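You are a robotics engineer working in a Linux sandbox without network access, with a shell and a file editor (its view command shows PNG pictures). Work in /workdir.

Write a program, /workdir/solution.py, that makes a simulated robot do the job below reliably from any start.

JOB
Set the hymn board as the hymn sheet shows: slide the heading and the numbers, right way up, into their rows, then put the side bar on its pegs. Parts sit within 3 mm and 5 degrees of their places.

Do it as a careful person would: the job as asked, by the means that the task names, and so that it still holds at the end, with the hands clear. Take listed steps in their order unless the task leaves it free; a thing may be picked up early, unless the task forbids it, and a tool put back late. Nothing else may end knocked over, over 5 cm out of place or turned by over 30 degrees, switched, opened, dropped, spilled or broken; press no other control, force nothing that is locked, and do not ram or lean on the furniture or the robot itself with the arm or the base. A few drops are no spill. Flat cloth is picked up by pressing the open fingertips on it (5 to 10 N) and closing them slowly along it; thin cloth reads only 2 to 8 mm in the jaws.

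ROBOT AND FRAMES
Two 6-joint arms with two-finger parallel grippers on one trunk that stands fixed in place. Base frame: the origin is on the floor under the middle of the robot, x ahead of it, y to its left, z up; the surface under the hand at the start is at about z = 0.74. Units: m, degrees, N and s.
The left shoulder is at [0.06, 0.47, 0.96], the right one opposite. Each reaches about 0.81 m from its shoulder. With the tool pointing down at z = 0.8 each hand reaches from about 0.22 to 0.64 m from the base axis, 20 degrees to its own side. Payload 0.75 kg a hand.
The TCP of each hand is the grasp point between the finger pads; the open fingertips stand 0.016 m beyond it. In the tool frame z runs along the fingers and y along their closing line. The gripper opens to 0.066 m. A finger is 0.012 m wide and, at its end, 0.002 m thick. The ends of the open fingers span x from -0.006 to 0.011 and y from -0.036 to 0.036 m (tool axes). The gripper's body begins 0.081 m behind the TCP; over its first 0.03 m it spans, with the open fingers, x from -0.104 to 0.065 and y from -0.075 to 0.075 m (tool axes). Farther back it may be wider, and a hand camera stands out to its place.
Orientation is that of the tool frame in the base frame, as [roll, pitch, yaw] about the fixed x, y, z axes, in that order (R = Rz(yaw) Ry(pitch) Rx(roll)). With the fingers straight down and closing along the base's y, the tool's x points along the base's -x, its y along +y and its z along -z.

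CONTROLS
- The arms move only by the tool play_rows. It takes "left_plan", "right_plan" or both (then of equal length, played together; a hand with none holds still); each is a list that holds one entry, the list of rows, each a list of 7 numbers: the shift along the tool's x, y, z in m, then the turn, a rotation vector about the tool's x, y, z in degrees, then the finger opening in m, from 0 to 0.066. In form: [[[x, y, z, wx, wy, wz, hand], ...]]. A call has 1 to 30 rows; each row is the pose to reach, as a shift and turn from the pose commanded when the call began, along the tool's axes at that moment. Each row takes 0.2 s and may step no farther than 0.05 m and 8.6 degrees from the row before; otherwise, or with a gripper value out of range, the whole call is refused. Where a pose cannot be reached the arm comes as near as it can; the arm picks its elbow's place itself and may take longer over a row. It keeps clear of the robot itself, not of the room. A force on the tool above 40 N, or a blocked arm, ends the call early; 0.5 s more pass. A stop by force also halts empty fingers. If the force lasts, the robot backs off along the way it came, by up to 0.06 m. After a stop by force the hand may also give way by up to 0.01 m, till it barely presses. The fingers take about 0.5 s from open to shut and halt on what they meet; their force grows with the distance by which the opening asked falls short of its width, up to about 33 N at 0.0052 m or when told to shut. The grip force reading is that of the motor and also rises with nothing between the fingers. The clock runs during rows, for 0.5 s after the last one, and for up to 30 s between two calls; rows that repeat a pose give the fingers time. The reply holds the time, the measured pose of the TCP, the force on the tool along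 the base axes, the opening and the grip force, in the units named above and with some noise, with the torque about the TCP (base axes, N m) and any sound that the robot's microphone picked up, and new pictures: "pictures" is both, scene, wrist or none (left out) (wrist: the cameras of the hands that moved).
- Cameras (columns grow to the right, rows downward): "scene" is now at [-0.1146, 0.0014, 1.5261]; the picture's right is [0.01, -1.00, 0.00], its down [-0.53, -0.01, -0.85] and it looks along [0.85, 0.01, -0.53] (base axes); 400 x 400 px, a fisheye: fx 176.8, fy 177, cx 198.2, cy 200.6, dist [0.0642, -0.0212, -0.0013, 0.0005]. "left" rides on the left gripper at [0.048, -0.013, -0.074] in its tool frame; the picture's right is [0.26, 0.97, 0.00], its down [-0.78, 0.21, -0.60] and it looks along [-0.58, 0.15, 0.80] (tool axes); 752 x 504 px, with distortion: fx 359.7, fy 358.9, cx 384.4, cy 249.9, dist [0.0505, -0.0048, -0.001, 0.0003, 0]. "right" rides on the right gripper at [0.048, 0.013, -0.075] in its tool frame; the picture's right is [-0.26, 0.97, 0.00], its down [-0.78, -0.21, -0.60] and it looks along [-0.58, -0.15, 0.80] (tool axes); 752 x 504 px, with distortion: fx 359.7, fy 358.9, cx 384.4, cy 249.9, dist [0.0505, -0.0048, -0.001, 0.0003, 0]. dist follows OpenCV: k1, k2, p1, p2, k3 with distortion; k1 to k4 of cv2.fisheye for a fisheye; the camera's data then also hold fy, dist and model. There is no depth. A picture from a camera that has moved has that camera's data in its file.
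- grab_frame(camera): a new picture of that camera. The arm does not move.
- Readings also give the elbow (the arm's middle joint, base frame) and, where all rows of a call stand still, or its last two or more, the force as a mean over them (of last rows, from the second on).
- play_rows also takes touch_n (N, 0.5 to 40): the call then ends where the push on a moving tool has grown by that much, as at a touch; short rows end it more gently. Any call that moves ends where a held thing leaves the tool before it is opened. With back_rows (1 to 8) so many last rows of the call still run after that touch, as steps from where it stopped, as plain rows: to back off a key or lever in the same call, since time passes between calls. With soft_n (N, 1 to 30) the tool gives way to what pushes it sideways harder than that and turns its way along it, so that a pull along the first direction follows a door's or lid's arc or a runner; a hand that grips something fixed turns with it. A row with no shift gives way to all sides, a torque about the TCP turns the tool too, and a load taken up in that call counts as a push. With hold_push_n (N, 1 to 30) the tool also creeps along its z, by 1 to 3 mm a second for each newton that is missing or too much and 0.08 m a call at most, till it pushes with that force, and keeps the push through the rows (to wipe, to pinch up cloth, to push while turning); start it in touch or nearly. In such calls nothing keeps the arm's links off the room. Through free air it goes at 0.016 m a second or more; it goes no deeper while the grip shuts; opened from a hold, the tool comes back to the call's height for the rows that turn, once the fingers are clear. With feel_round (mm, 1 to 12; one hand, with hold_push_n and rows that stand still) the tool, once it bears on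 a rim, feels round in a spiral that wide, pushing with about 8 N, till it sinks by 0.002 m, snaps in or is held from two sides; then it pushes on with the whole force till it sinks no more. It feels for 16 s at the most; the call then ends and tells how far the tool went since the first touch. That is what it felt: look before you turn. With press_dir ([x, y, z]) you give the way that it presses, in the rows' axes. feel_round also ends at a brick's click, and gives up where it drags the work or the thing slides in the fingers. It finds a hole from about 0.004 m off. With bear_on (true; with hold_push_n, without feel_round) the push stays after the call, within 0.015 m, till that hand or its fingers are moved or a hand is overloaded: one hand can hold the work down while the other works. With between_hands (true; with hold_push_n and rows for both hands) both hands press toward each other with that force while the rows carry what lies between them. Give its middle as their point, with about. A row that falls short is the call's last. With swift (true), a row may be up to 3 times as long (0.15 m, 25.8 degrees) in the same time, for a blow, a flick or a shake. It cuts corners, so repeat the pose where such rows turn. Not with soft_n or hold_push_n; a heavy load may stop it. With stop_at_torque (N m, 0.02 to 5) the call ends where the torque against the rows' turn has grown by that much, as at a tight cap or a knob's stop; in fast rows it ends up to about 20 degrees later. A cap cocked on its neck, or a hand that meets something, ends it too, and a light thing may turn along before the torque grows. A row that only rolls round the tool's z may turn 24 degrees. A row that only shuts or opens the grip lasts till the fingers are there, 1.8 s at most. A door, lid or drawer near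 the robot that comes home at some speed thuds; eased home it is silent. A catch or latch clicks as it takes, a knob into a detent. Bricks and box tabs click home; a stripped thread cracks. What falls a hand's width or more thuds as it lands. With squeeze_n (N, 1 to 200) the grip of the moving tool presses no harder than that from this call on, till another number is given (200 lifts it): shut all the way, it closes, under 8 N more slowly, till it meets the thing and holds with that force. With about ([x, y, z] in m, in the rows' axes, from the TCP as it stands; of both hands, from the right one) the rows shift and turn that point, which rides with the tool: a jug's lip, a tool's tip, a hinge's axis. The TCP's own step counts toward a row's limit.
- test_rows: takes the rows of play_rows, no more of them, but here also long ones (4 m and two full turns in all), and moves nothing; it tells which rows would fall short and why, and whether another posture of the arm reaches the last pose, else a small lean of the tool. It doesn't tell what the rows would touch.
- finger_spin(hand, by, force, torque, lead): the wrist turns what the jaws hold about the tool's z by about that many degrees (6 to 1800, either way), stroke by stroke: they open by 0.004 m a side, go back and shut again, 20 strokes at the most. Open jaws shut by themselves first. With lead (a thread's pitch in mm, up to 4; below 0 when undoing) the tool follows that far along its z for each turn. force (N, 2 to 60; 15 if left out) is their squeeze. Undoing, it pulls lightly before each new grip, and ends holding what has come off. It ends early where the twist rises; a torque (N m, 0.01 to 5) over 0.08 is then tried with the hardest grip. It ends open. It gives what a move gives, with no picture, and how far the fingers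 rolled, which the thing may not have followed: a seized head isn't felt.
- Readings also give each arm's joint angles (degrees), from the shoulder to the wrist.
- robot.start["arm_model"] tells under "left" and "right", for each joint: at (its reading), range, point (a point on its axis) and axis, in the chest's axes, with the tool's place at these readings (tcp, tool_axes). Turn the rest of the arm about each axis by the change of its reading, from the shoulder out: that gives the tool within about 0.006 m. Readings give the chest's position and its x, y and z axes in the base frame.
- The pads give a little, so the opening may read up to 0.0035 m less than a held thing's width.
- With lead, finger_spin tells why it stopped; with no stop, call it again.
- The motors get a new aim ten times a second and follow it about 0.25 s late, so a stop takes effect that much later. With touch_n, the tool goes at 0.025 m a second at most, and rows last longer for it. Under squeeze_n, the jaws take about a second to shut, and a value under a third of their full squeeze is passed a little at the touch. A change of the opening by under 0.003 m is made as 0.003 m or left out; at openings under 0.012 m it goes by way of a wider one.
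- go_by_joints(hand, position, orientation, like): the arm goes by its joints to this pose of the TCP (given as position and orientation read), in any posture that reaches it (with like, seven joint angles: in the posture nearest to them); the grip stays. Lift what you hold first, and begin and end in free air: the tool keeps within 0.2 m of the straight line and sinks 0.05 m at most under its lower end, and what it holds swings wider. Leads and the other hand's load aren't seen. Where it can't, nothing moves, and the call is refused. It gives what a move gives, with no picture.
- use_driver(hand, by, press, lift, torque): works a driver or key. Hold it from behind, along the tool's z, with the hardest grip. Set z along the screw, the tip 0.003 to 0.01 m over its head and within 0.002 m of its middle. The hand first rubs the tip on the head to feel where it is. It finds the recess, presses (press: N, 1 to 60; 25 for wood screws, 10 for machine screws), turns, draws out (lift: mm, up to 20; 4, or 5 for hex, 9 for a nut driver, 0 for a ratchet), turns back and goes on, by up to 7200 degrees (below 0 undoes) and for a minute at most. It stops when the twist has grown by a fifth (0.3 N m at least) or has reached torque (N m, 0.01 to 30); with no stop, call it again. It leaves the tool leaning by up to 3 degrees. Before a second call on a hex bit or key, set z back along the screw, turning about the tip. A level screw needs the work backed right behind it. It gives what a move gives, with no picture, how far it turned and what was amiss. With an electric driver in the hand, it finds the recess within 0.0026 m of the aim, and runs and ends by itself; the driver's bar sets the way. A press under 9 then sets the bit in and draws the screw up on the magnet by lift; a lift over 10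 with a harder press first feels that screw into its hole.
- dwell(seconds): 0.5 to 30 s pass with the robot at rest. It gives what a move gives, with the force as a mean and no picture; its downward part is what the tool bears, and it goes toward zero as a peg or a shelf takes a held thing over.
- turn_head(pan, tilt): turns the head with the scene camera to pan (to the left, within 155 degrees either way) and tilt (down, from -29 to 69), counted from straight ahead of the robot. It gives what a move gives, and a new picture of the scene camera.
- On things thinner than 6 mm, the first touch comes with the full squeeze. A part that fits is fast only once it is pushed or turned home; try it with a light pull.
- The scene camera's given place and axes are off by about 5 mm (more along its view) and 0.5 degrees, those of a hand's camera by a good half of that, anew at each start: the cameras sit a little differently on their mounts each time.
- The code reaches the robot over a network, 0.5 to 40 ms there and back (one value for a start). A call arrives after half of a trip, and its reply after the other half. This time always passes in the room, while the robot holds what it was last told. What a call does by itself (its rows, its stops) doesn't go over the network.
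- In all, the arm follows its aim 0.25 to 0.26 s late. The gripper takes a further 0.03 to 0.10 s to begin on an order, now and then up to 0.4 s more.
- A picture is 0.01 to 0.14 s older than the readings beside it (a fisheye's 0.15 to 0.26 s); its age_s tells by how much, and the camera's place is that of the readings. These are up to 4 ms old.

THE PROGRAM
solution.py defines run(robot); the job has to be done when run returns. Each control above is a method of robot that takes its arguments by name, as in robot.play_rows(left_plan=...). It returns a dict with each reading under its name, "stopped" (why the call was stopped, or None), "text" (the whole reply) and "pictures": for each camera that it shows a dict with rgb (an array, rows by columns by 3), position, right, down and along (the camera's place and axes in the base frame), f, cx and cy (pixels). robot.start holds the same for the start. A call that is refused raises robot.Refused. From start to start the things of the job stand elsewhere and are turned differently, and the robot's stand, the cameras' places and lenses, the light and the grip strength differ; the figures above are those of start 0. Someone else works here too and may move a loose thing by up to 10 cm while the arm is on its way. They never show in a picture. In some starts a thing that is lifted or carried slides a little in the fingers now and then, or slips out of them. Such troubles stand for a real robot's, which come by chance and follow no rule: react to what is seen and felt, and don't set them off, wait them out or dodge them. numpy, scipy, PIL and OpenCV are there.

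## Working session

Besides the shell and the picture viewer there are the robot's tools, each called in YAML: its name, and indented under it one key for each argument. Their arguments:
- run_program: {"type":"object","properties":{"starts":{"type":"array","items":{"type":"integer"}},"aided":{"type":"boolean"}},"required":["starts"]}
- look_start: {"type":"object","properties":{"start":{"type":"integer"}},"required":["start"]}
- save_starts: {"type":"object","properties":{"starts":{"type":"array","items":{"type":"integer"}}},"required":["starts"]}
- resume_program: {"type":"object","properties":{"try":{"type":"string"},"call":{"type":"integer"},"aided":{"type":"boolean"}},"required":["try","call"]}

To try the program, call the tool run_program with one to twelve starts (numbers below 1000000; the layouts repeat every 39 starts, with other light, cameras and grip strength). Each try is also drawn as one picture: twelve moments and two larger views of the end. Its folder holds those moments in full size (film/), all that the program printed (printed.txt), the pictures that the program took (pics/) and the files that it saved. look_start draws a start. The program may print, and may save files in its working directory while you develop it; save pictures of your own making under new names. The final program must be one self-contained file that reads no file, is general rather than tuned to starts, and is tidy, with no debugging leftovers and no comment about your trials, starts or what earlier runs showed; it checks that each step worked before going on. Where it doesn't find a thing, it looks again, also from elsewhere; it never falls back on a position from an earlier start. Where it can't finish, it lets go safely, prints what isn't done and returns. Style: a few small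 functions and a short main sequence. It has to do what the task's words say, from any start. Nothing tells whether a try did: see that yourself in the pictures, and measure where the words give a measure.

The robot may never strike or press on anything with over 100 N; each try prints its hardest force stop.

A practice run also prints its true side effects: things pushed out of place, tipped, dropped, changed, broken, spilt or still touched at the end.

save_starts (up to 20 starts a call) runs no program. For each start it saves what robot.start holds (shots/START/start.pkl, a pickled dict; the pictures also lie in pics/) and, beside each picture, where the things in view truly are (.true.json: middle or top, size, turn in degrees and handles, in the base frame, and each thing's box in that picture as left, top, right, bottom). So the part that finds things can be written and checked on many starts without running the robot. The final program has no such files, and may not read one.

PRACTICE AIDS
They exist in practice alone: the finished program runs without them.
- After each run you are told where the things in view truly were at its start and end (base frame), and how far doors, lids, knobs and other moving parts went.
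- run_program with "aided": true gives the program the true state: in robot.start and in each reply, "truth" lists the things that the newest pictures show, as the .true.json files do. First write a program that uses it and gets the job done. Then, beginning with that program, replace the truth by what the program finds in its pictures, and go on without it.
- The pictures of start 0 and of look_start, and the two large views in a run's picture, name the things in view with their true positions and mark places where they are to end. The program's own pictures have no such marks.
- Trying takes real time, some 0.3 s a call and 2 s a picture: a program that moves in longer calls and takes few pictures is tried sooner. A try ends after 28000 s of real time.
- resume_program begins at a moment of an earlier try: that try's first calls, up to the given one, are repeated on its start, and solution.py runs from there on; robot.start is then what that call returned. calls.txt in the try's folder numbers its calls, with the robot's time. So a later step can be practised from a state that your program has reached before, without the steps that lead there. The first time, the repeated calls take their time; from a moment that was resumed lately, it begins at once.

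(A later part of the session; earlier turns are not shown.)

```bash
cd /workdir && wc -l src/*.py && cat src/a_head.py src/b_shapes.py src/c_see.py
```

```text
   73 src/a_head.py
  116 src/b_shapes.py
  241 src/c_see.py
  231 src/d_arm.py
  186 src/e_survey.py
   89 src/f_plan.py
  223 src/g_steps.py
   29 src/h_main.py
 1188 total
"""Sets the hymn board from the hymn sheet and closes it with the side bar.

Lengths are in mm and angles in degrees; a pose is a 4 x 4 matrix in the base frame. In the frame
of the board and of every part, x runs to the reader's right, y to the top and z out of the face.
"""
import itertools

import cv2
import numpy as np
from scipy.optimize import least_squares, linear_sum_assignment
from scipy.spatial.transform import Rotation


class Trouble(Exception):
    """A step did not work."""


# ---------------------------------------------------------------- poses

def shift(x=0.0, y=0.0, z=0.0):
    pose = np.eye(4)
    pose[:3, 3] = x, y, z
    return pose


def turn(axis, angle):
    i, j = ("xyz".index(axis) + 1) % 3, ("xyz".index(axis) + 2) % 3
    pose = np.eye(4)
    pose[i, i] = pose[j, j] = np.cos(np.radians(angle))
    pose[j, i] = np.sin(np.radians(angle))
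    pose[i, j] = -pose[j, i]
    return pose


def twist(six):
    """The pose for a shift and a rotation vector."""
    pose = shift(*six[:3])
    pose[:3, :3] = cv2.Rodrigues(np.radians(np.asarray(six[3:], float)))[0]
    return pose


def untwist(pose):
    return np.r_[pose[:3, 3], Rotation.from_matrix(pose[:3, :3]).as_rotvec(degrees=True)]


def inv(pose):
    return np.linalg.inv(pose)


def apply(pose, points):
    return np.asarray(points, float) @ pose[:3, :3].T + pose[:3, 3]


def unit(vectors):
    return vectors / np.maximum(np.linalg.norm(vectors, axis=-1, keepdims=True), 1e-9)


def yaw_of(pose):
    return np.degrees(np.arctan2(pose[1, 0], pose[0, 0]))


def levelled(pose, z=None):
    return shift(*pose[:2, 3], pose[2, 3] if z is None else z) @ turn("z", yaw_of(pose))


def raised(pose, by):
    return shift(z=by) @ pose


def grid(half, step):
    """Points of the xy plane, so far to each side of the origin."""
    x, y = np.meshgrid(*(step * np.arange(-round(h / step), round(h / step) + 1) for h in half))
    return np.stack([x, y, 0 * x], -1)


# ---------------------------------------------------------------- shapes

TABLE, FLOOR, RAIL_TOP, LIP_TOP, BOARD_TOP = 740.0, 12.0, 15.0, 18.0, 27.0
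PITCH, HOME, LIP_END, EDGE = 61.0, -59.0, 58.0, 108.0
RAILS = -173.7 + PITCH * np.arange(6)
ROWS = (RAILS[:-1] + PITCH / 2)[::-1]
BAR_SEAT = shift(83.5, RAILS.mean(), FLOOR)
PEG_SPAN, GOLD_LINE = 1.5 * PITCH, -17.3
TIP_Z, TIP_X = 16.2, (-1.8, 8.2)

BACKGROUND, PALE, BROWN, BLACK, GOLD, FINGER = range(6)
COLOURS = np.array([[165, 148, 115], [195, 135, 70], [85, 48, 36], [35, 35, 38], [205, 170, 70], [12, 12, 12]], float)
FACES = np.array([[0, 1, 3, 2], [4, 6, 7, 5], [0, 4, 5, 1], [2, 3, 7, 6], [0, 2, 6, 4], [1, 5, 7, 3]])


def block(x, y, z, top_x=None, top_y=None):
    """The eight corners of a box, whose top may span other ranges than its foot."""
    xs, ys = (x, top_x or x), (y, top_y or y)
    return np.array([[xs[k][i], ys[k][j], z[k]] for i, j, k in itertools.product((0, 1), repeat=3)], float)


class Shape:
    """Convex blocks of known colours, with points along their edges and round marks on their faces."""

    def __init__(self, blocks, step, marks=(), above=-np.inf):
        self.tones = np.array([tone for tone, _ in blocks])
        self.corners = np.array([corners for _, corners in blocks])
        self.size = np.ptp(self.corners.reshape(-1, 3), axis=0)
        faces = self.corners[:, FACES]
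        normals = unit(np.cross(faces[:, :, 2] - faces[:, :, 0], faces[:, :, 3] - faces[:, :, 1]))
        outward = faces.mean(2) - self.corners.mean(1)[:, None]
        self.normals = normals * np.sign((outward * normals).sum(-1))[..., None]
        self.offsets = (self.normals * faces.mean(2)).sum(-1)
        rows = []
        for number, corners in enumerate(self.corners):
            for a, b in itertools.combinations(range(8), 2):
                sides = [self.normals[number, f] for f in range(6) if a in FACES[f] and b in FACES[f]]
                count = round(np.linalg.norm(corners[b] - corners[a]) / step) if len(sides) == 2 else 0
                rows += [np.r_[corners[a] + (corners[b] - corners[a]) * (k + 0.5) / count,
                               unit(corners[b] - corners[a]), sides[0], sides[1], number] for k in range(count)]
        rows = np.array([row for row in rows if row[2] > above]).reshape(-1, 13)
        self.points, self.tangents, self.side_a, self.side_b = np.split(rows[:, :12], 4, axis=1)
        self.owner = rows[:, 12].astype(int)
        self.marks = np.array(marks, float).reshape(-1, 11)

    def cast(self, eye, rays):
        """For each ray: how far along it the first block lies (in ray lengths), and which that is."""
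        slope = np.einsum("bfk,rk->rbf", self.normals, rays)
        depth = (self.offsets - self.normals @ eye) / np.where(np.abs(slope) < 1e-9, 1e-9, slope)
        enter, leave = np.where(slope < 0, depth, -1e9).max(2), np.where(slope >= 0, depth, 1e9).min(2)
        enter = np.where((enter < leave) & (leave > 0), enter, np.inf)
        return enter.min(1), enter.argmin(1)

    def top_view(self, step):
        """Its colours from above, with a margin of table: columns along its x, rows along its y."""
        points, eye = grid(np.abs(self.corners).max((0, 1))[:2] + 10, step), np.array([0, 0, 1e4])
        depth, number = self.cast(eye, points.reshape(-1, 3) - eye)
        colours = COLOURS[np.where(np.isinf(depth), BACKGROUND, self.tones[number])]
        return colours.reshape(points.shape).astype(np.float32)


def mark(outline, z, inside, outside, step):
    """Edge points of a flat mark, given counter-clockwise: place, tangent, outward normal, colours."""
    rows = []
    for a, b in zip(np.array(outline, float), np.roll(outline, -1, axis=0)):
        count, (dx, dy) = max(1, round(np.linalg.norm(b - a) / step)), unit(b - a)
        rows += [[*(a + (b - a) * (k + 0.5) / count), z, dx, dy, 0, dy, -dx, 0, inside, outside] for k in range(count)]
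    return rows


def board_shape(filled=()):
    """The board with the cards that are set in it: for each row its y and the range of x that they fill."""
    low, high = RAILS[0] - 4, RAILS[-1] + 4
    gable = block((-EDGE, EDGE), (high, 177.5), (0, FLOOR))
    gable[[2, 3, 6, 7], 0] *= 0.001
    blocks = [(PALE, block((-EDGE, EDGE), (low, high), (0, FLOOR))), (PALE, gable),
              (BROWN, block((-EDGE, HOME), (low, high), (FLOOR, BOARD_TOP - 0.5)))]
    for y in RAILS:
        blocks += [(BROWN, block((HOME, EDGE - 0.5), (y - 3.9, y + 3.9), (FLOOR, FLOOR + 1.8))),
                   (BROWN, block((HOME, EDGE - 0.5), (y - 3.9, y + 3.9), (FLOOR + 1.8, RAIL_TOP), top_y=(y - 2.7, y + 2.7))),
                   (BROWN, block((HOME, LIP_END), (max(y - 7, low), min(y + 7, high)), (RAIL_TOP + 0.5, LIP_TOP)))]
    blocks += [(BLACK, block(span, (y - 26.5, y + 26.5), (FLOOR, RAIL_TOP))) for y, span in filled]
    return Shape(blocks, 3.0)


def card_shape(width):
    gold = [(x * width / 4, GOLD_LINE + y * 1.4) for x, y in ((-1, -1), (1, -1), (1, 1), (-1, 1))]
    return Shape([(BLACK, block((-width / 2, width / 2), (-26, 26), (0, 3)))], 1.5, mark(gold, 3, GOLD, BLACK, 1.0))


def bar_shape():
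    blocks = [(BROWN, block((-24.5, 24.5), (-156.5, 156.5), (3.5, 15)))]
    blocks += [(BROWN, block((-24.5, 24.5), (y - 25, y + 25), (0, 3.5))) for y in ROWS - BAR_SEAT[1, 3]]
    ring = 3.5 * np.array([[np.cos(a), np.sin(a)] for a in np.linspace(0, 2 * np.pi, 16, endpoint=False)])
    return Shape(blocks, 2.0, [row for y in (-PEG_SPAN, PEG_SPAN) for row in mark(ring + [0, y], 15, FINGER, BROWN, 1.5)])


def finger_pair(opening, spans):
    """The blocks of both fingers; each span is given for the finger on the tool's +y side."""
    blocks = [block(*span) + [0, opening / 2, 0] for span in spans]
    return [(FINGER, corners * [1, side, 1]) for corners in blocks for side in (1, -1)]


def fingertips(opening):
    return Shape(finger_pair(opening, [((-12.1, 14.3), (2.9, 14.8), (-13.8, TIP_Z), TIP_X, (0.2, 1.95))]), 1.0, above=-13)


def finger_cover(opening):
    """Blocks that hold the whole fingers, to tell what they hide from the hand's camera."""
    return Shape(finger_pair(opening, [((-31, 25), (3, 38), (-62, TIP_Z + 1), (-2.6, 9), (-0.5, 2.6)),
                                       ((-31, 29), (3, 50), (-70, -30), (-20, 24), (3, 42))]), 500.0)


BOARD, NUMBER, HEADING, BAR = board_shape(), card_shape(38), card_shape(114), bar_shape()


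# ---------------------------------------------------------------- pictures

# How far a guess may be off: along its x, y, z and about them.
LOOSE, ROUGH, NEAR, CLOSE = (15, 15, 15, 6, 6, 5), (10, 10, 8, 3, 3, 3), (4, 4, 3, 3, 3, 3), (3, 3, 1.5, 0.5, 0.5, 1)


def camera_pose(picture):
    pose = shift(*np.array(picture["position"]) * 1000)
    axes = np.array([picture["right"], picture["down"], picture["along"]]).T
    pose[:3, :3] = Rotation.from_matrix(axes).as_matrix()
    return pose


class Shot:
    """A picture, the pose of its camera and the things that are known to stand in its view."""

    def __init__(self, picture, pose, cover=()):
        self.lens, self.pose, self.cover = picture, pose, list(cover)
        self.image = cv2.GaussianBlur(picture["rgb"].astype(np.float32), (0, 0), 0.6)

    def project(self, points):
        local, lens = apply(inv(self.pose), points), self.lens
        x, y = np.moveaxis(local[..., :2] / np.maximum(local[..., 2:], 1e-3), -1, 0)
        square = x * x + y * y
        if lens["model"] == "fisheye":
            angle = np.arctan(np.sqrt(square))
            scale = angle * np.polyval([*lens["dist"][::-1], 1], angle ** 2) / np.sqrt(square + 1e-12)
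            x, y = x * scale, y * scale
        else:
            k1, k2, p1, p2, k3 = lens["dist"]
            square = np.minimum(square, 3.0)
            scale = np.polyval([k3, k2, k1, 1], square)
            x, y = (x * scale + 2 * p1 * x * y + p2 * (square + 2 * x * x),
                    y * scale + 2 * p2 * x * y + p1 * (square + 2 * y * y))
        return np.stack([lens["f"] * x + lens["cx"], lens["fy"] * y + lens["cy"]], -1)

    def in_view(self, points, cover=()):
        """Which points lie in the picture with nothing known in front of them."""
        pixels = self.project(points)
        seen = ((pixels > 4) & (pixels < np.array(self.image.shape[1::-1]) - 5)).all(-1)
        for shape, pose in self.cover + list(cover):
            eye = apply(inv(pose), self.pose[:3, 3])
            seen[seen] = shape.cast(eye, apply(inv(pose), points[seen]) - eye)[0] > 1
        return seen

    def sample(self, pixels):
        pixels = pixels.astype(np.float32)
        return cv2.remap(self.image, pixels[..., 0], pixels[..., 1], cv2.INTER_LINEAR)

    def flat_view(self, plane, half, step):
        """The picture on the xy plane of a pose: columns along its x, rows along its y."""
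        return self.sample(self.project(apply(plane, grid(half, step))))


def visible_edges(shot, shape, pose, cover):
    """The shape's edge points that should show: place, normal in the picture, colour contrast (zero if unknown)."""
    eye = apply(inv(pose), shot.pose[:3, 3])
    rays = shape.points - eye
    rim = np.flatnonzero(((shape.side_a * rays).sum(1) < 0) != ((shape.side_b * rays).sum(1) < 0))
    rim = rim[shot.in_view(apply(pose, shape.points[rim]))]
    outward = unit(np.cross(shape.tangents[rim], rays[rim]))
    outward *= np.sign((outward * (shape.side_a + shape.side_b)[rim]).sum(1))[:, None]
    pixel = outward * np.linalg.norm(rays[rim], axis=1, keepdims=True) / shot.lens["f"]
    hits = [shape.cast(eye, rays[rim] + pixel * across) for across in (-2, -0.2, 0.2, 2)]
    tones = [np.where(np.isinf(depth), BACKGROUND, shape.tones[number]) for depth, number in hits]
    clear = (hits[1][1] == shape.owner[rim]) & (tones[0] == tones[1]) & (tones[1] != tones[2]) & (tones[2] == tones[3])
    rows = np.c_[shape.points[rim], shape.tangents[rim], outward, tones[1], tones[2]][clear]
    rows = np.r_[rows, shape.marks]
    for across in (-0.8, 0.8):
        rows = rows[shot.in_view(apply(pose, rows[:, :3] + across * rows[:, 6:9]), cover)]
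    here, ahead, outside = (shot.project(apply(pose, rows[:, :3] + 0.1 * by)) for by in (0, rows[:, 3:6], rows[:, 6:9]))
    normals = unit(ahead - here)[:, ::-1] * [1, -1]
    normals *= np.sign((normals * (outside - here)).sum(1))[:, None]
    inner, outer = rows[:, 9:].astype(int).T
    known = (inner != BROWN) | (outer != BACKGROUND)
    return rows[:, :3], normals, unit(COLOURS[outer] - COLOURS[inner]) * known[:, None]


def seek_edges(shot, pixels, normals, contrast, reach):
    """How far along each normal the picture shows an edge of that contrast, and whether it shows one."""
    steps = np.arange(-reach - 1, reach + 1.1, 0.5)
    lines = pixels[:, None] + steps[:, None] * normals[:, None]
    colours = sum(shot.sample(lines + along * normals[:, None, ::-1] * [1, -1]) for along in (-1.5, 0, 1.5)) / 3
    change, steps = (colours[:, 3:] - colours[:, :-3]) / 1.5, steps[:-3] + 0.75
    rise = np.where(contrast.any(1)[:, None], (change * contrast[:, None]).sum(-1), np.linalg.norm(change, axis=-1))
    best = np.clip((rise * np.exp(-0.5 * (steps / reach) ** 2)).argmax(1), 1, len(steps) - 2)
    before, peak, after = (rise[np.arange(len(rise)), best + k] for k in (-1, 0, 1))
    found = (peak >= np.maximum(before, after)) & (peak > 4)
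    return steps[best] + 0.25 * (before - after) / np.minimum(before - 2 * peak + after, -1e-6), found


class Fit:
    """A shape laid onto the edges of a picture, starting from a guess that is good to about `doubt`.

    pose: where it lies. share: the part of its visible edges that the picture bears out.
    weight: the information matrix of the pose, for a twist in the shape's own frame.
    """

    def __init__(self, shot, shape, guess, doubt, reach, cover=()):
        self.pose, self.share, self.count, self.weight = guess, 0.0, 0, np.zeros((6, 6))
        prior = np.diag(1.0 / np.square(doubt))
        for reach in np.r_[np.geomspace(reach, 2.5, 2 + round(reach / 5)), 2.5]:
            points, normals, contrast = visible_edges(shot, shape, self.pose, cover)
            if len(points) < 20:
                self.share = 0.0
                return

            def across(pose):
                return (shot.project(apply(pose, points)) * normals).sum(1)

            gap, found = seek_edges(shot, shot.project(apply(self.pose, points)), normals, contrast, reach)
            edges = across(self.pose) + gap
            slopes = np.stack([across(self.pose @ twist(0.01 * e)) - across(self.pose) for e in np.eye(6)], 1) / 0.01
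            for scale in (reach / 2, reach / 3, reach / 4, reach / 5):
                miss = edges - across(self.pose)
                trust = found / (1 + (miss / scale) ** 2) ** 1.5 / (scale ** 2 * 4)
                self.weight = slopes.T @ (slopes * trust[:, None])
                pull = slopes.T @ (trust * miss) - prior @ untwist(inv(guess) @ self.pose)
                self.pose = self.pose @ twist(np.linalg.solve(self.weight + prior, pull))
            good = found & (np.abs(edges - across(self.pose)) < 1.0)
            self.share, self.count = good.mean(), good.sum()


def likely_places(shot, shape, guess, spread, swing, step=3.0):
    """Level poses within `spread` and `swing` of the guess, those first that look most like the shape."""
    model, plane = cv2.GaussianBlur(shape.top_view(step), (0, 0), 1.0), raised(guess, RAIL_TOP)
    half = [spread + np.hypot(*model.shape[:2]) * step / 2] * 2
    view, points = shot.flat_view(plane, half, step), apply(plane, grid(half, step))
    seen = shot.in_view(points.reshape(-1, 3)).reshape(view.shape[:2])
    view[~seen] = view[seen].mean(0) if seen.any() else 0
    view, places = cv2.GaussianBlur(view, (0, 0), 0.8), []
    for angle in np.arange(-swing, swing + 1, 3.0):
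        turned = cv2.warpAffine(view, cv2.getRotationMatrix2D([len(view) // 2] * 2, angle, 1), view.shape[:2])
        score = cv2.matchTemplate(turned, model, cv2.TM_CCOEFF_NORMED)
        offsets = grid((np.array(score.shape[::-1]) // 2) * step, step)
        score[np.linalg.norm(offsets, axis=-1) > spread] = -1
        peaks = (score == cv2.dilate(score, np.ones((9, 9)))) & (score > 0.15)
        places += [(value, guess @ turn("z", angle) @ shift(*at)) for value, at in zip(score[peaks], offsets[peaks])]
    distinct = []
    for value, pose in sorted(places, key=lambda place: -place[0])[:60]:
        if all(np.linalg.norm(untwist(inv(other) @ pose)) > 15 for _, other in distinct):
            distinct.append((value, pose))
    return distinct


def gold_lines(shot, plane, half, step=0.7):
    """The thin gold lines on a dark ground in a plane: a frame along each, and its length."""
    view, points = shot.flat_view(plane, half, step), grid(half, step)[..., :2]
    disc = cv2.getStructuringElement(cv2.MORPH_ELLIPSE, (11, 11))
    red, green, blue = np.moveaxis(view, -1, 0)
    yellow = cv2.morphologyEx(np.minimum(red, green) - blue, cv2.MORPH_TOPHAT, disc)
    gold = ((yellow > np.maximum(0.5 * cv2.dilate(yellow, disc), 0.22 * green + 4)) & (green > 0.68 * red)
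            & (cv2.morphologyEx(green.copy(), cv2.MORPH_OPEN, disc) < 0.7 * green))
    _, labels, boxes, _ = cv2.connectedComponentsWithStats(gold.astype(np.uint8))
    lines = []
    for number in np.flatnonzero(boxes[1:, 4] > 12) + 1:
        blob = points[labels == number]
        spread, axes = np.linalg.eigh(np.cov(blob.T))
        width, length = np.sqrt(12 * np.abs(spread))
        if 6 < length < 75 and width < min(5.5, length / 2.5):
            angle = np.degrees(np.arctan(axes[1, 1] / (axes[0, 1] + 1e-9)))
            lines.append((plane @ shift(*blob.mean(0)) @ turn("z", angle), length))
    return lines


def read_face(shot, pose):
    """The white digit on a card as a unit vector, set to a standard place, size and slant."""
    white = shot.flat_view(pose @ shift(0, 4, 3), (16, 19), 0.5).min(-1)
    _, labels, boxes, _ = cv2.connectedComponentsWithStats((white > np.percentile(white, (25, 98)).mean()).astype(np.uint8))
    ink = (labels == np.argmax(np.r_[0, boxes[1:, 4]])).astype(np.float32)
    where = np.argwhere(ink)
    slant = np.linalg.cholesky(np.cov(where.T, bias=True) + np.eye(2))
    rows, columns = np.moveaxis(grid((2.4, 2.4), 0.1)[..., 1::-1] @ slant.T + where.mean(0), -1, 0).astype(np.float32)
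    face = cv2.GaussianBlur(cv2.remap(ink, columns, rows, cv2.INTER_LINEAR), (0, 0), 1.5).ravel()
    return unit(face - face.mean())


class Part:
    """A card or the side bar and where it was seen last. A card is also known by what is printed on it."""

    def __init__(self, shape, pose, shot=None):
        self.shape, self.pose, self.printing = shape, pose, shape
        self.face = read_face(shot, pose) if shape is NUMBER else None
        if shot:
            self.learn(shot)

    def alike(self, other):
        return self.face @ other.face > 0.9

    def learn(self, shot):
        """Notes the edges of the print, which show alike on any ground, unlike the card's dark outline."""
        face, half = self.pose @ shift(z=3), self.shape.size[:2] / 2 - 3
        green = cv2.GaussianBlur(shot.flat_view(face, half, 0.25)[..., 1], (0, 0), 1.0)
        slope = np.stack(np.gradient(green)[::-1] + (0 * green,), -1)
        slope *= 1000 / np.linalg.norm(slope, axis=-1).max()
        edge = cv2.Canny(*(slope[..., k].astype(np.int16) for k in (0, 1)), 250, 350, L2gradient=True) > 0
        points, darker = grid(half, 0.25)[edge][::3] + [0, 0, 3], -unit(slope[edge][::3])
        marks = np.c_[points, np.cross([0, 0, 1], darker), darker, np.tile([GOLD, BLACK], (len(points), 1))]
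        self.printing = Shape([(BLACK, self.shape.corners[0])], np.inf, marks[shot.in_view(apply(self.pose, points))])

    def fit(self, shot, guess, doubt, reach, cover=()):
        """The fit of the outline and the best fit of the print: from the guess, or nearer or farther than that."""
        outline = Fit(shot, self.shape, guess, doubt, reach, cover)
        ray = unit(outline.pose[:3, 3] - shot.pose[:3, 3])
        starts = [guess] + [shift(*depth * ray) @ outline.pose for depth in (0, -5, 5, 10)]
        fits = [Fit(shot, self.printing, pose, doubt, 7, cover) for pose in starts]
        return outline, max(fits, key=lambda fit: fit.count)


def card_guesses(shot, near, shape):
    """Poses for cards of this shape on the gold lines round a point of the table."""
    return [line @ turn("z", angle) @ shift(0, -GOLD_LINE, -3)
            for line, length in gold_lines(shot, shift(*near[:2], TABLE + RAIL_TOP), (280, 280))
            if 0.7 < length / (shape.size[0] / 2) < 1.3 for angle in (0, 180)]


def spot_cards(shot, near, shape):
    """The cards of this shape that lie free and in full view."""
    fits = [Fit(shot, shape, guess, LOOSE, 8) for guess in card_guesses(shot, near, shape)]
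    face = grid(shape.size[:2] / 2 - 4, 2).reshape(-1, 3) + [0, 0, 3]
    return [Part(shape, fit.pose, shot) for fit in fits
            if fit.share > 0.7 and shot.in_view(apply(fit.pose, face)).mean() > (0.97 if shape is NUMBER else 0.8)]


def read_tiles(shot, plane):
    """The digits in the sheet's picture of the board, in reading order; none unless all of them show."""
    lines = [(inv(plane) @ line, length) for line, length in gold_lines(shot, plane, (300, 140))]
    lines = [(line, length) for line, length in lines if abs(yaw_of(line)) < 25]
    usual = np.median([length for _, length in lines] or [0])
    spots = np.array([line[:3, 3] for line, length in lines if 0.65 < length / usual < 1.5])
    if len(spots) != 3 * (len(ROWS) - 1):
        return []
    slope = np.tan(np.radians(np.median([yaw_of(line) for line, _ in lines])))
    rows = spots[np.argsort(slope * spots[:, 0] - spots[:, 1])].reshape(-1, 3, 3)
    rows = np.array([row[np.argsort(row[:, 0])] for row in rows])
    tiles = np.tile(np.eye(4), (len(spots), 1, 1))
    for column, vectors in ((0, np.gradient(rows, axis=1) / 39), (1, np.gradient(rows, axis=0) / -PITCH), (3, rows)):
        tiles[:, :3, column] = vectors.reshape(-1, 3)
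    return [read_face(shot, plane @ tile @ shift(0, -GOLD_LINE, -3)) for tile in tiles]
```

```bash
cd /workdir && cat src/d_arm.py src/e_survey.py
```

```text
# ---------------------------------------------------------------- arms

UPPER_ARM, FOREARM, HAND, ELBOW_SET = np.hypot(60, 300), 300.0, 200.0, np.degrees(np.arctan2(60, 300))
DOWN = turn("x", 180)


def joint_frames(side, q):
    frames = [shift(60, 470 * side, 960) @ turn("z", -side * q[0])]
    for link in (turn("y", q[1]), shift(60, 0, 300) @ turn("y", q[2] - 90), turn("x", -side * q[3]),
                 shift(FOREARM) @ turn("y", q[4]), turn("x", -side * q[5]), shift(HAND) @ turn("y", 90)):
        frames.append(frames[-1] @ link)
    return frames


def forward(side, q):
    return joint_frames(side, q)[-1]


def inverse(side, pose):
    """The joint angles for a tool pose; beyond reach, those of the stretched arm."""
    wrist = apply(pose, [0, 0, -HAND]) - [60, 470 * side, 960]
    bend = np.arccos(min(1.0, (wrist @ wrist - UPPER_ARM ** 2 - FOREARM ** 2) / (2 * UPPER_ARM * FOREARM)))
    shoulder = (np.arctan2(np.hypot(*wrist[:2]), wrist[2])
                - np.arctan2(FOREARM * np.sin(bend), UPPER_ARM + FOREARM * np.cos(bend)))
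    q = np.degrees([-side * np.arctan2(wrist[1], wrist[0]), shoulder, bend]) + [0, -ELBOW_SET, ELBOW_SET]
    rest = turn("y", 90 - q[1] - q[2]) @ turn("z", side * q[0]) @ pose @ turn("y", -90)
    roll, pitch, spin = np.degrees([np.arctan2(rest[1, 0], -rest[2, 0]), np.arccos(np.clip(rest[0, 0], -1, 1)),
                                    np.arctan2(rest[0, 1], rest[0, 2])])
    return np.r_[q, -side * roll, pitch, -side * spin]


def gravity_load(side, q):
    """About how much the arm's own weight twists each joint, in N m."""
    frames = joint_frames(side, q)
    masses = [(1, apply(frames[1], [20, 0, 180]), 0.8), (2, apply(frames[2], [190, 0, 0]), 0.75),
              (5, apply(frames[6], [-10, 0, -100]), 0.8)]
    axes = [-side * frames[0][:3, 2], frames[1][:3, 1], frames[2][:3, 1],
            -side * frames[3][:3, 0], frames[4][:3, 1], -side * frames[5][:3, 0]]
    return np.array([sum(np.cross(at - frames[j][:3, 3], [0, 0, -0.00981 * kg]) @ axes[j]
                         for link, at, kg in masses if link >= j) for j in range(6)])


def tool_angles(pose):
    return Rotation.from_matrix((pose @ DOWN)[:3, :3]).as_euler("ZYX", degrees=True)


def hand_pose(heading, lean):
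    """A tool at the origin whose camera side faces `heading` and whose fingers lean that way by `lean`."""
    return turn("z", heading) @ turn("y", -lean) @ DOWN


def grip_on(heading, lean, x=0.0, y=0.0, z=0.0):
    """A tool whose fingertips stand over (x, y) with their lowest edge at height z."""
    hand = hand_pose(heading, lean)
    tips = apply(hand, [[TIP_X[0], 0, TIP_Z], [TIP_X[1], 0, TIP_Z]])
    middle = tips[0] + np.clip(0.5 - lean / 100, 0.15, 0.85) * (tips[1] - tips[0])
    return shift(x - middle[0], y - middle[1], z - tips[:, 2].min()) @ hand


class Arm:
    """One arm. It makes up for sag and friction in its joints and for the errors of their readings."""

    SAG = np.array([0, 0.155, 0.14, 0.15, 0.15, 0])
    FRICTION = np.array([0.15, 0.15, 0.1, 0.15, 0.15, 0.18])
    LOAD_FRICTION = np.array([0, 0.085, 0.08, 0.05, 0.05, 0])
    BULK = np.array([[x, y, z] for x in (-104, 65) for y in (-30, 30) for z in (-81, -111)]
                    + [[0, 75, -81], [0, -75, -81], [0, 58, -55], [0, -58, -55], [-22, 0, -45], [22, 0, -45]])

    def __init__(self, robot, name):
        self.robot, self.name, self.side = robot, name, 1 if name == "left" else -1
        self.error, self.drift, self.asked = np.zeros(6), np.zeros(6), 66.0
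        self.note(robot.start)
        self.stated_mount = inv(forward(self.side, self.q)) @ camera_pose(robot.start["pictures"][name])
        self.mount, self.base, self.command = self.stated_mount, np.eye(4), None
        self.park = shift(330, 480 * self.side, 980) @ hand_pose(60 * self.side, 0)

    def note(self, reply):
        pose = shift(*np.array(reply[self.name + "_position"]) * 1000)
        pose[:3, :3] = Rotation.from_euler("xyz", reply[self.name + "_orientation"], degrees=True).as_matrix()
        self.q, self.opening = inverse(self.side, pose), reply[self.name + "_grip_width"] * 1000
        self.force = np.array(reply[self.name + "_contact_force"])

    @property
    def pose(self):
        return self.tool(self.q)

    def tool(self, q):
        return self.base @ forward(self.side, q + self.error)

    def joints(self, pose):
        return inverse(self.side, inv(self.base) @ pose) - self.error

    def strain(self, *poses):
        """How awkward the worst of the poses is: endless beyond the joints' range, or too near the platform."""
        worst = 0.0
        for pose in poses:
            q, bulk = self.joints(pose), apply(inv(self.base) @ pose, self.BULK)
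            clear = (bulk[:, 2] > np.where(bulk[:, 0] < 200, 830, TABLE + BOARD_TOP + 8)).all()
            if not (clear and 24 < q[2] < 150 and abs(q[3]) < 70 and 15 < q[4] < 120 and abs(q[5]) < 166):
                return np.inf
            worst = max(worst, (40 - q[2]) / 8, (abs(q[5]) - 158) / 8, (25 - q[4]) / 8)
        return worst

    def lead(self, q, way):
        """How far the command must lie ahead of each joint that moves the given way (-1, 0 or 1)."""
        load = gravity_load(self.side, q)
        return self.drift - self.SAG * load + way * (self.FRICTION + self.LOAD_FRICTION * np.abs(load))

    def sync(self):
        """Gives the arm its own place as an absolute command, from which later rows count."""
        self.command = forward(self.side, self.q + self.lead(self.q, 0))
        angles = Rotation.from_matrix(self.command[:3, :3]).as_euler("xyz", degrees=True)
        self.note(self.robot.go_by_joints(hand=self.name, position=(self.command[:3, 3] / 1000).tolist(),
                                          orientation=angles.tolist(), like=np.insert(self.q, 2, 0).tolist()))

    def play(self, commands, **options):
        """Sends joint commands as rows, with more rows in between where a step would be too long."""
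        way = [self.command]
        for q in commands:
            last, step = way[-1], untwist(inv(way[-1]) @ forward(self.side, q))
            parts = 1 + int(max(np.linalg.norm(step[:3]) / 48, np.linalg.norm(step[3:]) / 8.3))
            way += [last @ twist(step * (k + 1) / parts) for k in range(parts)]
        for first in range(1, len(way), 30):
            poses = way[first:first + 30]
            rows = [[*(untwist(inv(self.command) @ pose) / [1000, 1000, 1000, 1, 1, 1]).tolist(), self.asked / 1000]
                    for pose in poses]
            reply = self.robot.play_rows(**{self.name + "_plan": [rows]}, pictures="none", **options)
            self.command = poses[-1]
            self.note(reply)
            if reply["stopped"]:
                self.sync()
                raise Trouble(f"the {self.name} arm was stopped: {reply['stopped']}")

    def follow(self, path):
        """Moves through joint angles, one set a row; returns the way that each joint went last."""
        commands, way = [], np.zeros(6)
        for before, q, after in zip([self.q] + path, path, path[1:] + path[-1:]):
            way = np.where(np.abs(after - before) > 0.02, np.sign(after - before), way)
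            commands.append(q + self.lead(q, way))
        self.play(commands + commands[-1:])
        return way

    def line(self, start, end, speed):
        """Joint angles along a straight, smoothly timed move; the wrist turns the way its range allows."""
        angles, goal = tool_angles(start), tool_angles(end)
        spin = self.joints(end) - self.joints(start)
        expected = self.side * (spin[5] - spin[0])
        goal[0] += 360 * round((expected - goal[0] + angles[0]) / 360)
        travel = end[:3, 3] - start[:3, 3]
        count = int(max(np.linalg.norm(travel) / speed * 5, np.linalg.norm(goal - angles) / 4.5, 2)) + 1
        path = []
        for part in (1 - np.cos(np.pi * np.arange(1, count + 1) / count)) / 2:
            pose = shift(*start[:3, 3] + part * travel)
            pose[:3, :3] = Rotation.from_euler("ZYX", angles + part * (goal - angles), degrees=True).as_matrix()
            path.append(self.joints(pose @ DOWN))
        return path

    def slide(self, *poses, speed=30):
        """Moves through poses that may touch the work, or lie a little inside it."""
        corners = (self.pose,) + poses
        return self.follow([q for start, end in zip(corners, corners[1:]) for q in self.line(start, end, speed)])

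    def move(self, *poses, speed=110):
        """Moves through free air, checks the arrival and learns how far the joints trail their commands."""
        for _ in range(2):
            start, way = self.q, self.slide(*poses, speed=speed)
            miss = self.joints(poses[-1]) - self.q
            if np.linalg.norm(poses[-1][:3, 3] - self.pose[:3, 3]) < 12 and np.abs(miss).max() < 4:
                self.drift += 0.15 * (way * (self.q - start) > 0.5) * np.clip(miss, -0.5, 0.5)
                return
            self.sync()
            poses = poses[-1:]
        raise Trouble(f"the {self.name} arm did not get where it was sent")

    def shove(self, goal):
        """Slides a load along the table, sending the command on by as much as the soft joints leave the hand behind."""
        beyond = np.zeros(2)
        for _ in range(3):
            self.slide(shift(*beyond) @ goal, speed=35)
            lag = goal[:2, 3] - self.pose[:2, 3]
            note("  lag", goal[:3, 3] - self.pose[:3, 3], self.force)
            if np.linalg.norm(lag) < 5:
                return
            beyond = np.clip(beyond + lag, -32, 32)

    def travel(self, goal):
        """Goes up, across and down to a pose."""
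        start = self.pose
        if np.linalg.norm(untwist(inv(start) @ goal)) < 8:
            return
        level, corners = np.clip(max(start[2, 3], goal[2, 3]), 816, 880), []
        if np.linalg.norm(goal[:2, 3] - start[:2, 3]) > 20 or np.linalg.norm(untwist(inv(start) @ goal)[3:]) > 10:
            corners = [raised(pose, level - pose[2, 3]) for pose in (start, goal) if pose[2, 3] < level - 2]
        self.move(*corners, goal, speed=150)

    def settle(self, pose, within, frame, points=((3, 0, TIP_Z),), tries=12):
        """Nudges points of the tool to where `pose` has them, within so many mm along the axes of `frame`.

        The joints stick and slip, so each nudge moves as few of them as will do.
        """
        def miss_at(q):
            now = self.tool(q)
            return np.r_[np.ravel((apply(pose, points) - apply(now, points)) @ frame[:3, :3] / within),
                         untwist(inv(now) @ pose)[3:] / 0.7]

        for _ in range(tries):
            miss = miss_at(self.q)
            if np.abs(miss).max() < 1:
                return True
            slopes = np.stack([miss - miss_at(self.q + 0.1 * e) for e in np.eye(6)], 1) / 0.1
            choices = [np.linalg.lstsq(slopes * used, miss, rcond=None)[0] * used
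                       for used in itertools.product((0, 1), repeat=6) if any(used)]
            nudge = min(choices, key=lambda c: np.sum((miss - slopes @ c) ** 2) + 0.35 * np.count_nonzero(c))
            way, command, rest = np.sign(nudge), inverse(self.side, self.command), self.q + self.lead(self.q, 0)
            slack = np.maximum(way * (command - rest), 0.7 * (self.lead(self.q, 1) - self.lead(self.q, 0)))
            goal = np.where(way == 0, command, rest + way * (slack + np.maximum(np.abs(nudge), 0.06)))
            before = self.q
            self.play([(command + goal) / 2, goal, goal])
            trace("nudge", self.name, before, nudge, command - rest, goal - rest, self.q - before, self.asked)
        return np.abs(miss_at(self.q)).max() < 1

    def grip(self, opening, **options):
        self.asked = opening
        self.play([inverse(self.side, self.command)] * 4, **options)

    def look(self):
        picture = self.robot.grab_frame(camera=self.name)["pictures"][self.name]
        self.q = inverse(self.side, camera_pose(picture) @ inv(self.stated_mount))
        return Shot(picture, self.pose @ self.mount, [(finger_cover(self.opening), self.pose)])


# ---------------------------------------------------------------- survey

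TOP_VIEWS = (0, 25), (20, 25), (-20, 25), (170, 0), (150, -15), (135, -30)
TEST_VIEWS = ((0, 20, 200), (40, 0, 180), (150, -20, 200), (80, -5, 170), (-20, 30, 160), (-80, 15, 200),
              (-25, 5, 230), (115, -25, 200), (185, -30, 190), (140, 0, 190), (-100, 30, 170))


class Scene:
    """The arms, where the board is and was at first, and the cards that are set in it."""

    def __init__(self, robot):
        self.robot, self.arms = robot, [Arm(robot, "left"), Arm(robot, "right")]
        self.board = self.origin = None
        self.filled, self.model = {}, BOARD

    def go(self, arm, pose):
        """Brings one hand to a pose, with the other one out of the way."""
        for other in self.arms:
            if other is not arm:
                other.travel(other.park)
        arm.travel(pose)

    def overview(self):
        for arm in self.arms:
            arm.travel(arm.park)
        self.robot.turn_head(pan=0, tilt=50)
        self.robot.dwell(seconds=0.5)
        picture = self.robot.grab_frame(camera="scene")["pictures"]["scene"]
        return Shot(picture, camera_pose(picture))

    def view(self, point, distance=280, views=TOP_VIEWS):
        """A picture of a point by the nearer hand that can take one, if any can."""
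        for (heading, lean), arm in itertools.product(views, sorted(self.arms, key=lambda arm: -arm.side * point[1])):
            pose = view_pose(arm, point, heading * arm.side, lean, distance)
            if np.isfinite(arm.strain(pose)):
                arm.asked = 66
                self.go(arm, pose)
                return arm.look()

    def views_round(self, *points):
        """Pictures of these points of the table, then of places ever farther round them."""
        for radius, count in ((0, 1), (90, 4), (190, 8)):
            for k, point in itertools.product(range(count), points):
                near = apply(shift(*point[:2], TABLE + FLOOR) @ turn("z", 360 * k / count), [radius, 0, 0])
                shot = self.view(near) if near[0] > 230 else None
                if shot:
                    yield shot, near


def view_pose(arm, point, heading, lean, distance):
    """The tool pose from which the camera has `point` in the clear part of its picture."""
    hand = hand_pose(heading, lean)
    return shift(*point - apply(hand @ arm.stated_mount, distance * unit(np.array([0, -0.2, 1])))) @ hand


def best_fit(shot, shape, guess, spread, swing, wrong=lambda pose: False):
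    """The best fit from the guess and the likely places round it, if any has enough of an outline."""
    guesses = [guess] + [pose for _, pose in likely_places(shot, shape, guess, spread, swing) if not wrong(pose)][:4]
    fits = [Fit(shot, shape, pose, ROUGH, 20) for pose in guesses]
    fits = [fit for fit in fits if fit.count > 100 and not wrong(fit.pose)]
    return max(fits, key=lambda fit: fit.share * fit.count, default=None)


def solve_errors(arm, sightings, board):
    """Joint errors and camera mount that put the board in one level place in all pictures."""
    doubt = np.r_[0.5, 0.5, 0.5, 1.5, 1.5, 1.5, 0.3, 0.3, 0.3, 0.2, 0.2, 0.2, 100, 100, 0.5, 30]

    def misfit(x):
        place = board @ twist([*x[12:15], 0, 0, x[15]])
        misses = [root @ untwist(inv(forward(arm.side, q + x[:6]) @ arm.mount @ twist(x[6:12]) @ seen) @ place)
                  for q, seen, root in sightings]
        return np.r_[np.ravel(misses), x / doubt]

    best = least_squares(misfit, np.r_[arm.error, np.zeros(10)], loss="soft_l1", x_scale=np.minimum(doubt, 2))
    note("solve", best.x, np.abs(best.fun).max())
    return best.x[:6], arm.mount @ twist(best.x[6:12]), levelled(board @ twist([*best.x[12:15], 0, 0, best.x[15]]), TABLE)


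def calibrate(scene, arm, board):
    """Learns a hand's camera mount from its fingertips, and its joint errors from views of the board."""
    sightings, tips_seen, aim = [], 0.0, board[:3, 3] + [-90, 50 * arm.side, RAIL_TOP]
    for heading, lean, distance in TEST_VIEWS:
        pose = view_pose(arm, aim, heading * arm.side, lean, distance)
        if len(sightings) == 6 or np.isinf(arm.strain(pose)):
            continue
        scene.go(arm, pose)
        shot = arm.look()
        tips = Fit(Shot(shot.lens, arm.stated_mount), fingertips(arm.opening), np.eye(4), (4, 3, 4, 0.25, 0.25, 0.25), 25)
        if tips.share > tips_seen:
            tips_seen, arm.mount = tips.share, inv(tips.pose) @ arm.stated_mount
        shot.pose = arm.pose @ arm.mount
        fit = best_fit(shot, BOARD, board, 30 if sightings else 90, 9)
        note("calib", arm.name, heading, lean, "tips", tips.share, untwist(tips.pose), "board", *([fit.share, fit.count, fit.pose] if fit else []))
        if fit and fit.share > 0.55:
            spread = np.linalg.inv(fit.weight + 1e-6 * np.eye(6)) + np.diag([0.3, 0.3, 0.3, 0.08, 0.08, 0.08]) ** 2
            sightings.append((arm.q, inv(shot.pose) @ fit.pose, np.linalg.cholesky(np.linalg.inv(spread)).T))
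            arm.error, mount, board = solve_errors(arm, sightings, levelled(fit.pose, TABLE))
    if len(sightings) < 3:
        raise Trouble(f"the {arm.name} hand does not see the board")
    arm.mount = mount
    return board


def meet_board(scene):
    """Finds the board, calibrates both arms on it and makes them agree on where it is."""
    for _, guess in likely_places(scene.overview(), BOARD, shift(480, 0, TABLE), 350, 180)[:3]:
        try:
            left, right = scene.arms
            scene.board = scene.origin = calibrate(scene, left, guess)
            right.base = scene.board @ inv(calibrate(scene, right, scene.board))
            return note("board", scene.board, right.base)
        except Trouble as trouble:
            print(trouble)
    raise Trouble("the board was not found")


def collect_cards(scene):
    """Looks to both sides of the board until it has seen a heading and enough numbers."""
    cards = []
    for shot, near in scene.views_round(*(scene.board[:3, 3] + [0, 240 * side, 0] for side in (1, -1))):
        for card in spot_cards(shot, near, HEADING) + spot_cards(shot, near, NUMBER):
            if all(np.linalg.norm(card.pose[:2, 3] - other.pose[:2, 3]) > 25 for other in cards):
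                cards.append(card)
                note("card", card.shape.size[0], card.pose)
        headings, numbers = ([card for card in cards if card.shape is shape] for shape in (HEADING, NUMBER))
        if headings and len(numbers) >= 3 * (len(ROWS) - 1):
            return headings[0], numbers
    raise Trouble("some of the cards were not found")


def read_sheet(scene, numbers):
    """Reads the sheet behind the board; gives a sample card for each of its digits, in reading order."""
    for aside, distance in ((-110, 300), (-170, 300), (-50, 300), (-110, 380), (30, 340), (-240, 340)):
        plane = shift(*scene.board[:2, 3] + [255, aside], TABLE + 110) @ turn("z", -90) @ turn("x", 70)
        shot = scene.view(plane[:3, 3], distance, ((180, -45), (165, -45), (150, -45), (180, -35), (150, -35)))
        tiles = read_tiles(shot, plane) if shot else []
        note("tiles", len(tiles))
        if tiles:
            likeness = np.array(tiles) @ np.array([card.face for card in numbers]).T
            slots, chosen = linear_sum_assignment(-likeness)
            note("likeness", likeness[slots, chosen], chosen, likeness.max(1) - likeness[slots, chosen])
            if likeness[slots, chosen].min() > 0.9:
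                return [numbers[k] for k in chosen]
    raise Trouble("the hymn sheet could not be read")


def find_again(scene, shape, last, wrong=lambda pose: False):
    """Finds the board or the bar: near where it was seen last, else wherever the head's camera suggests."""
    def guesses():
        yield from [last] if last is not None else []
        for _, pose in likely_places(scene.overview(), shape, shift(480, 0, TABLE), 650, 90 if shape is BAR else 180)[:6]:
            yield pose

    for guess in guesses():
        for distance in (280, 340):
            shot = None if wrong(guess) else scene.view(guess[:3, 3] + [0, 0, RAIL_TOP], distance)
            fit = shot and best_fit(shot, shape, guess, 110, 45 if shape is BAR else 15, wrong)
            note("find", guess, *([fit.share, fit.count, fit.pose] if fit else []))
            if fit and fit.share > (0.65 if shape is BAR else 0.5):
                return fit.pose
    raise Trouble(f"the {'side bar' if shape is BAR else 'board'} was not found")


def find_bar(scene, last=None):
    """The side bar, which is not to be mistaken for the bar that is fixed to the board."""
    fixed = scene.board @ shift(-BAR_SEAT[0, 3], BAR_SEAT[1, 3])
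    pose = find_again(scene, BAR, last, lambda pose: np.all(np.abs(inv(fixed) @ pose)[:2, 3] < (25, 160)))
    return pose @ turn("z", 0 if pose[:3, 0] @ scene.board[:3, 0] > 0 else 180)


def find_card(scene, card):
    """A loose card like this one, as near as may be to where that was seen last."""
    def is_set(pose):
        x, y, z = (inv(scene.board) @ pose)[:3, 3]
        return z < LIP_TOP and any(abs(y - row) < 6 and HOME < x < span[1] - 10 for row, span in scene.filled.items())

    for shot, near in scene.views_round(card.pose[:3, 3]):
        fits = [card.fit(shot, guess, LOOSE, 8)[1] for guess in card_guesses(shot, near, card.shape)]
        note("twins", *(x for fit in fits if fit.share > 0.5 for x in (fit.share, fit.pose)))
        twins = [fit.pose for fit in fits if fit.share > 0.65 and not is_set(fit.pose)
                 and (card.face is None or card.face @ read_face(shot, fit.pose) > 0.88)]
        if twins:
            return min(twins, key=lambda pose: np.linalg.norm(pose[:2, 3] - card.pose[:2, 3]))
    raise Trouble("a card was not found again")
```

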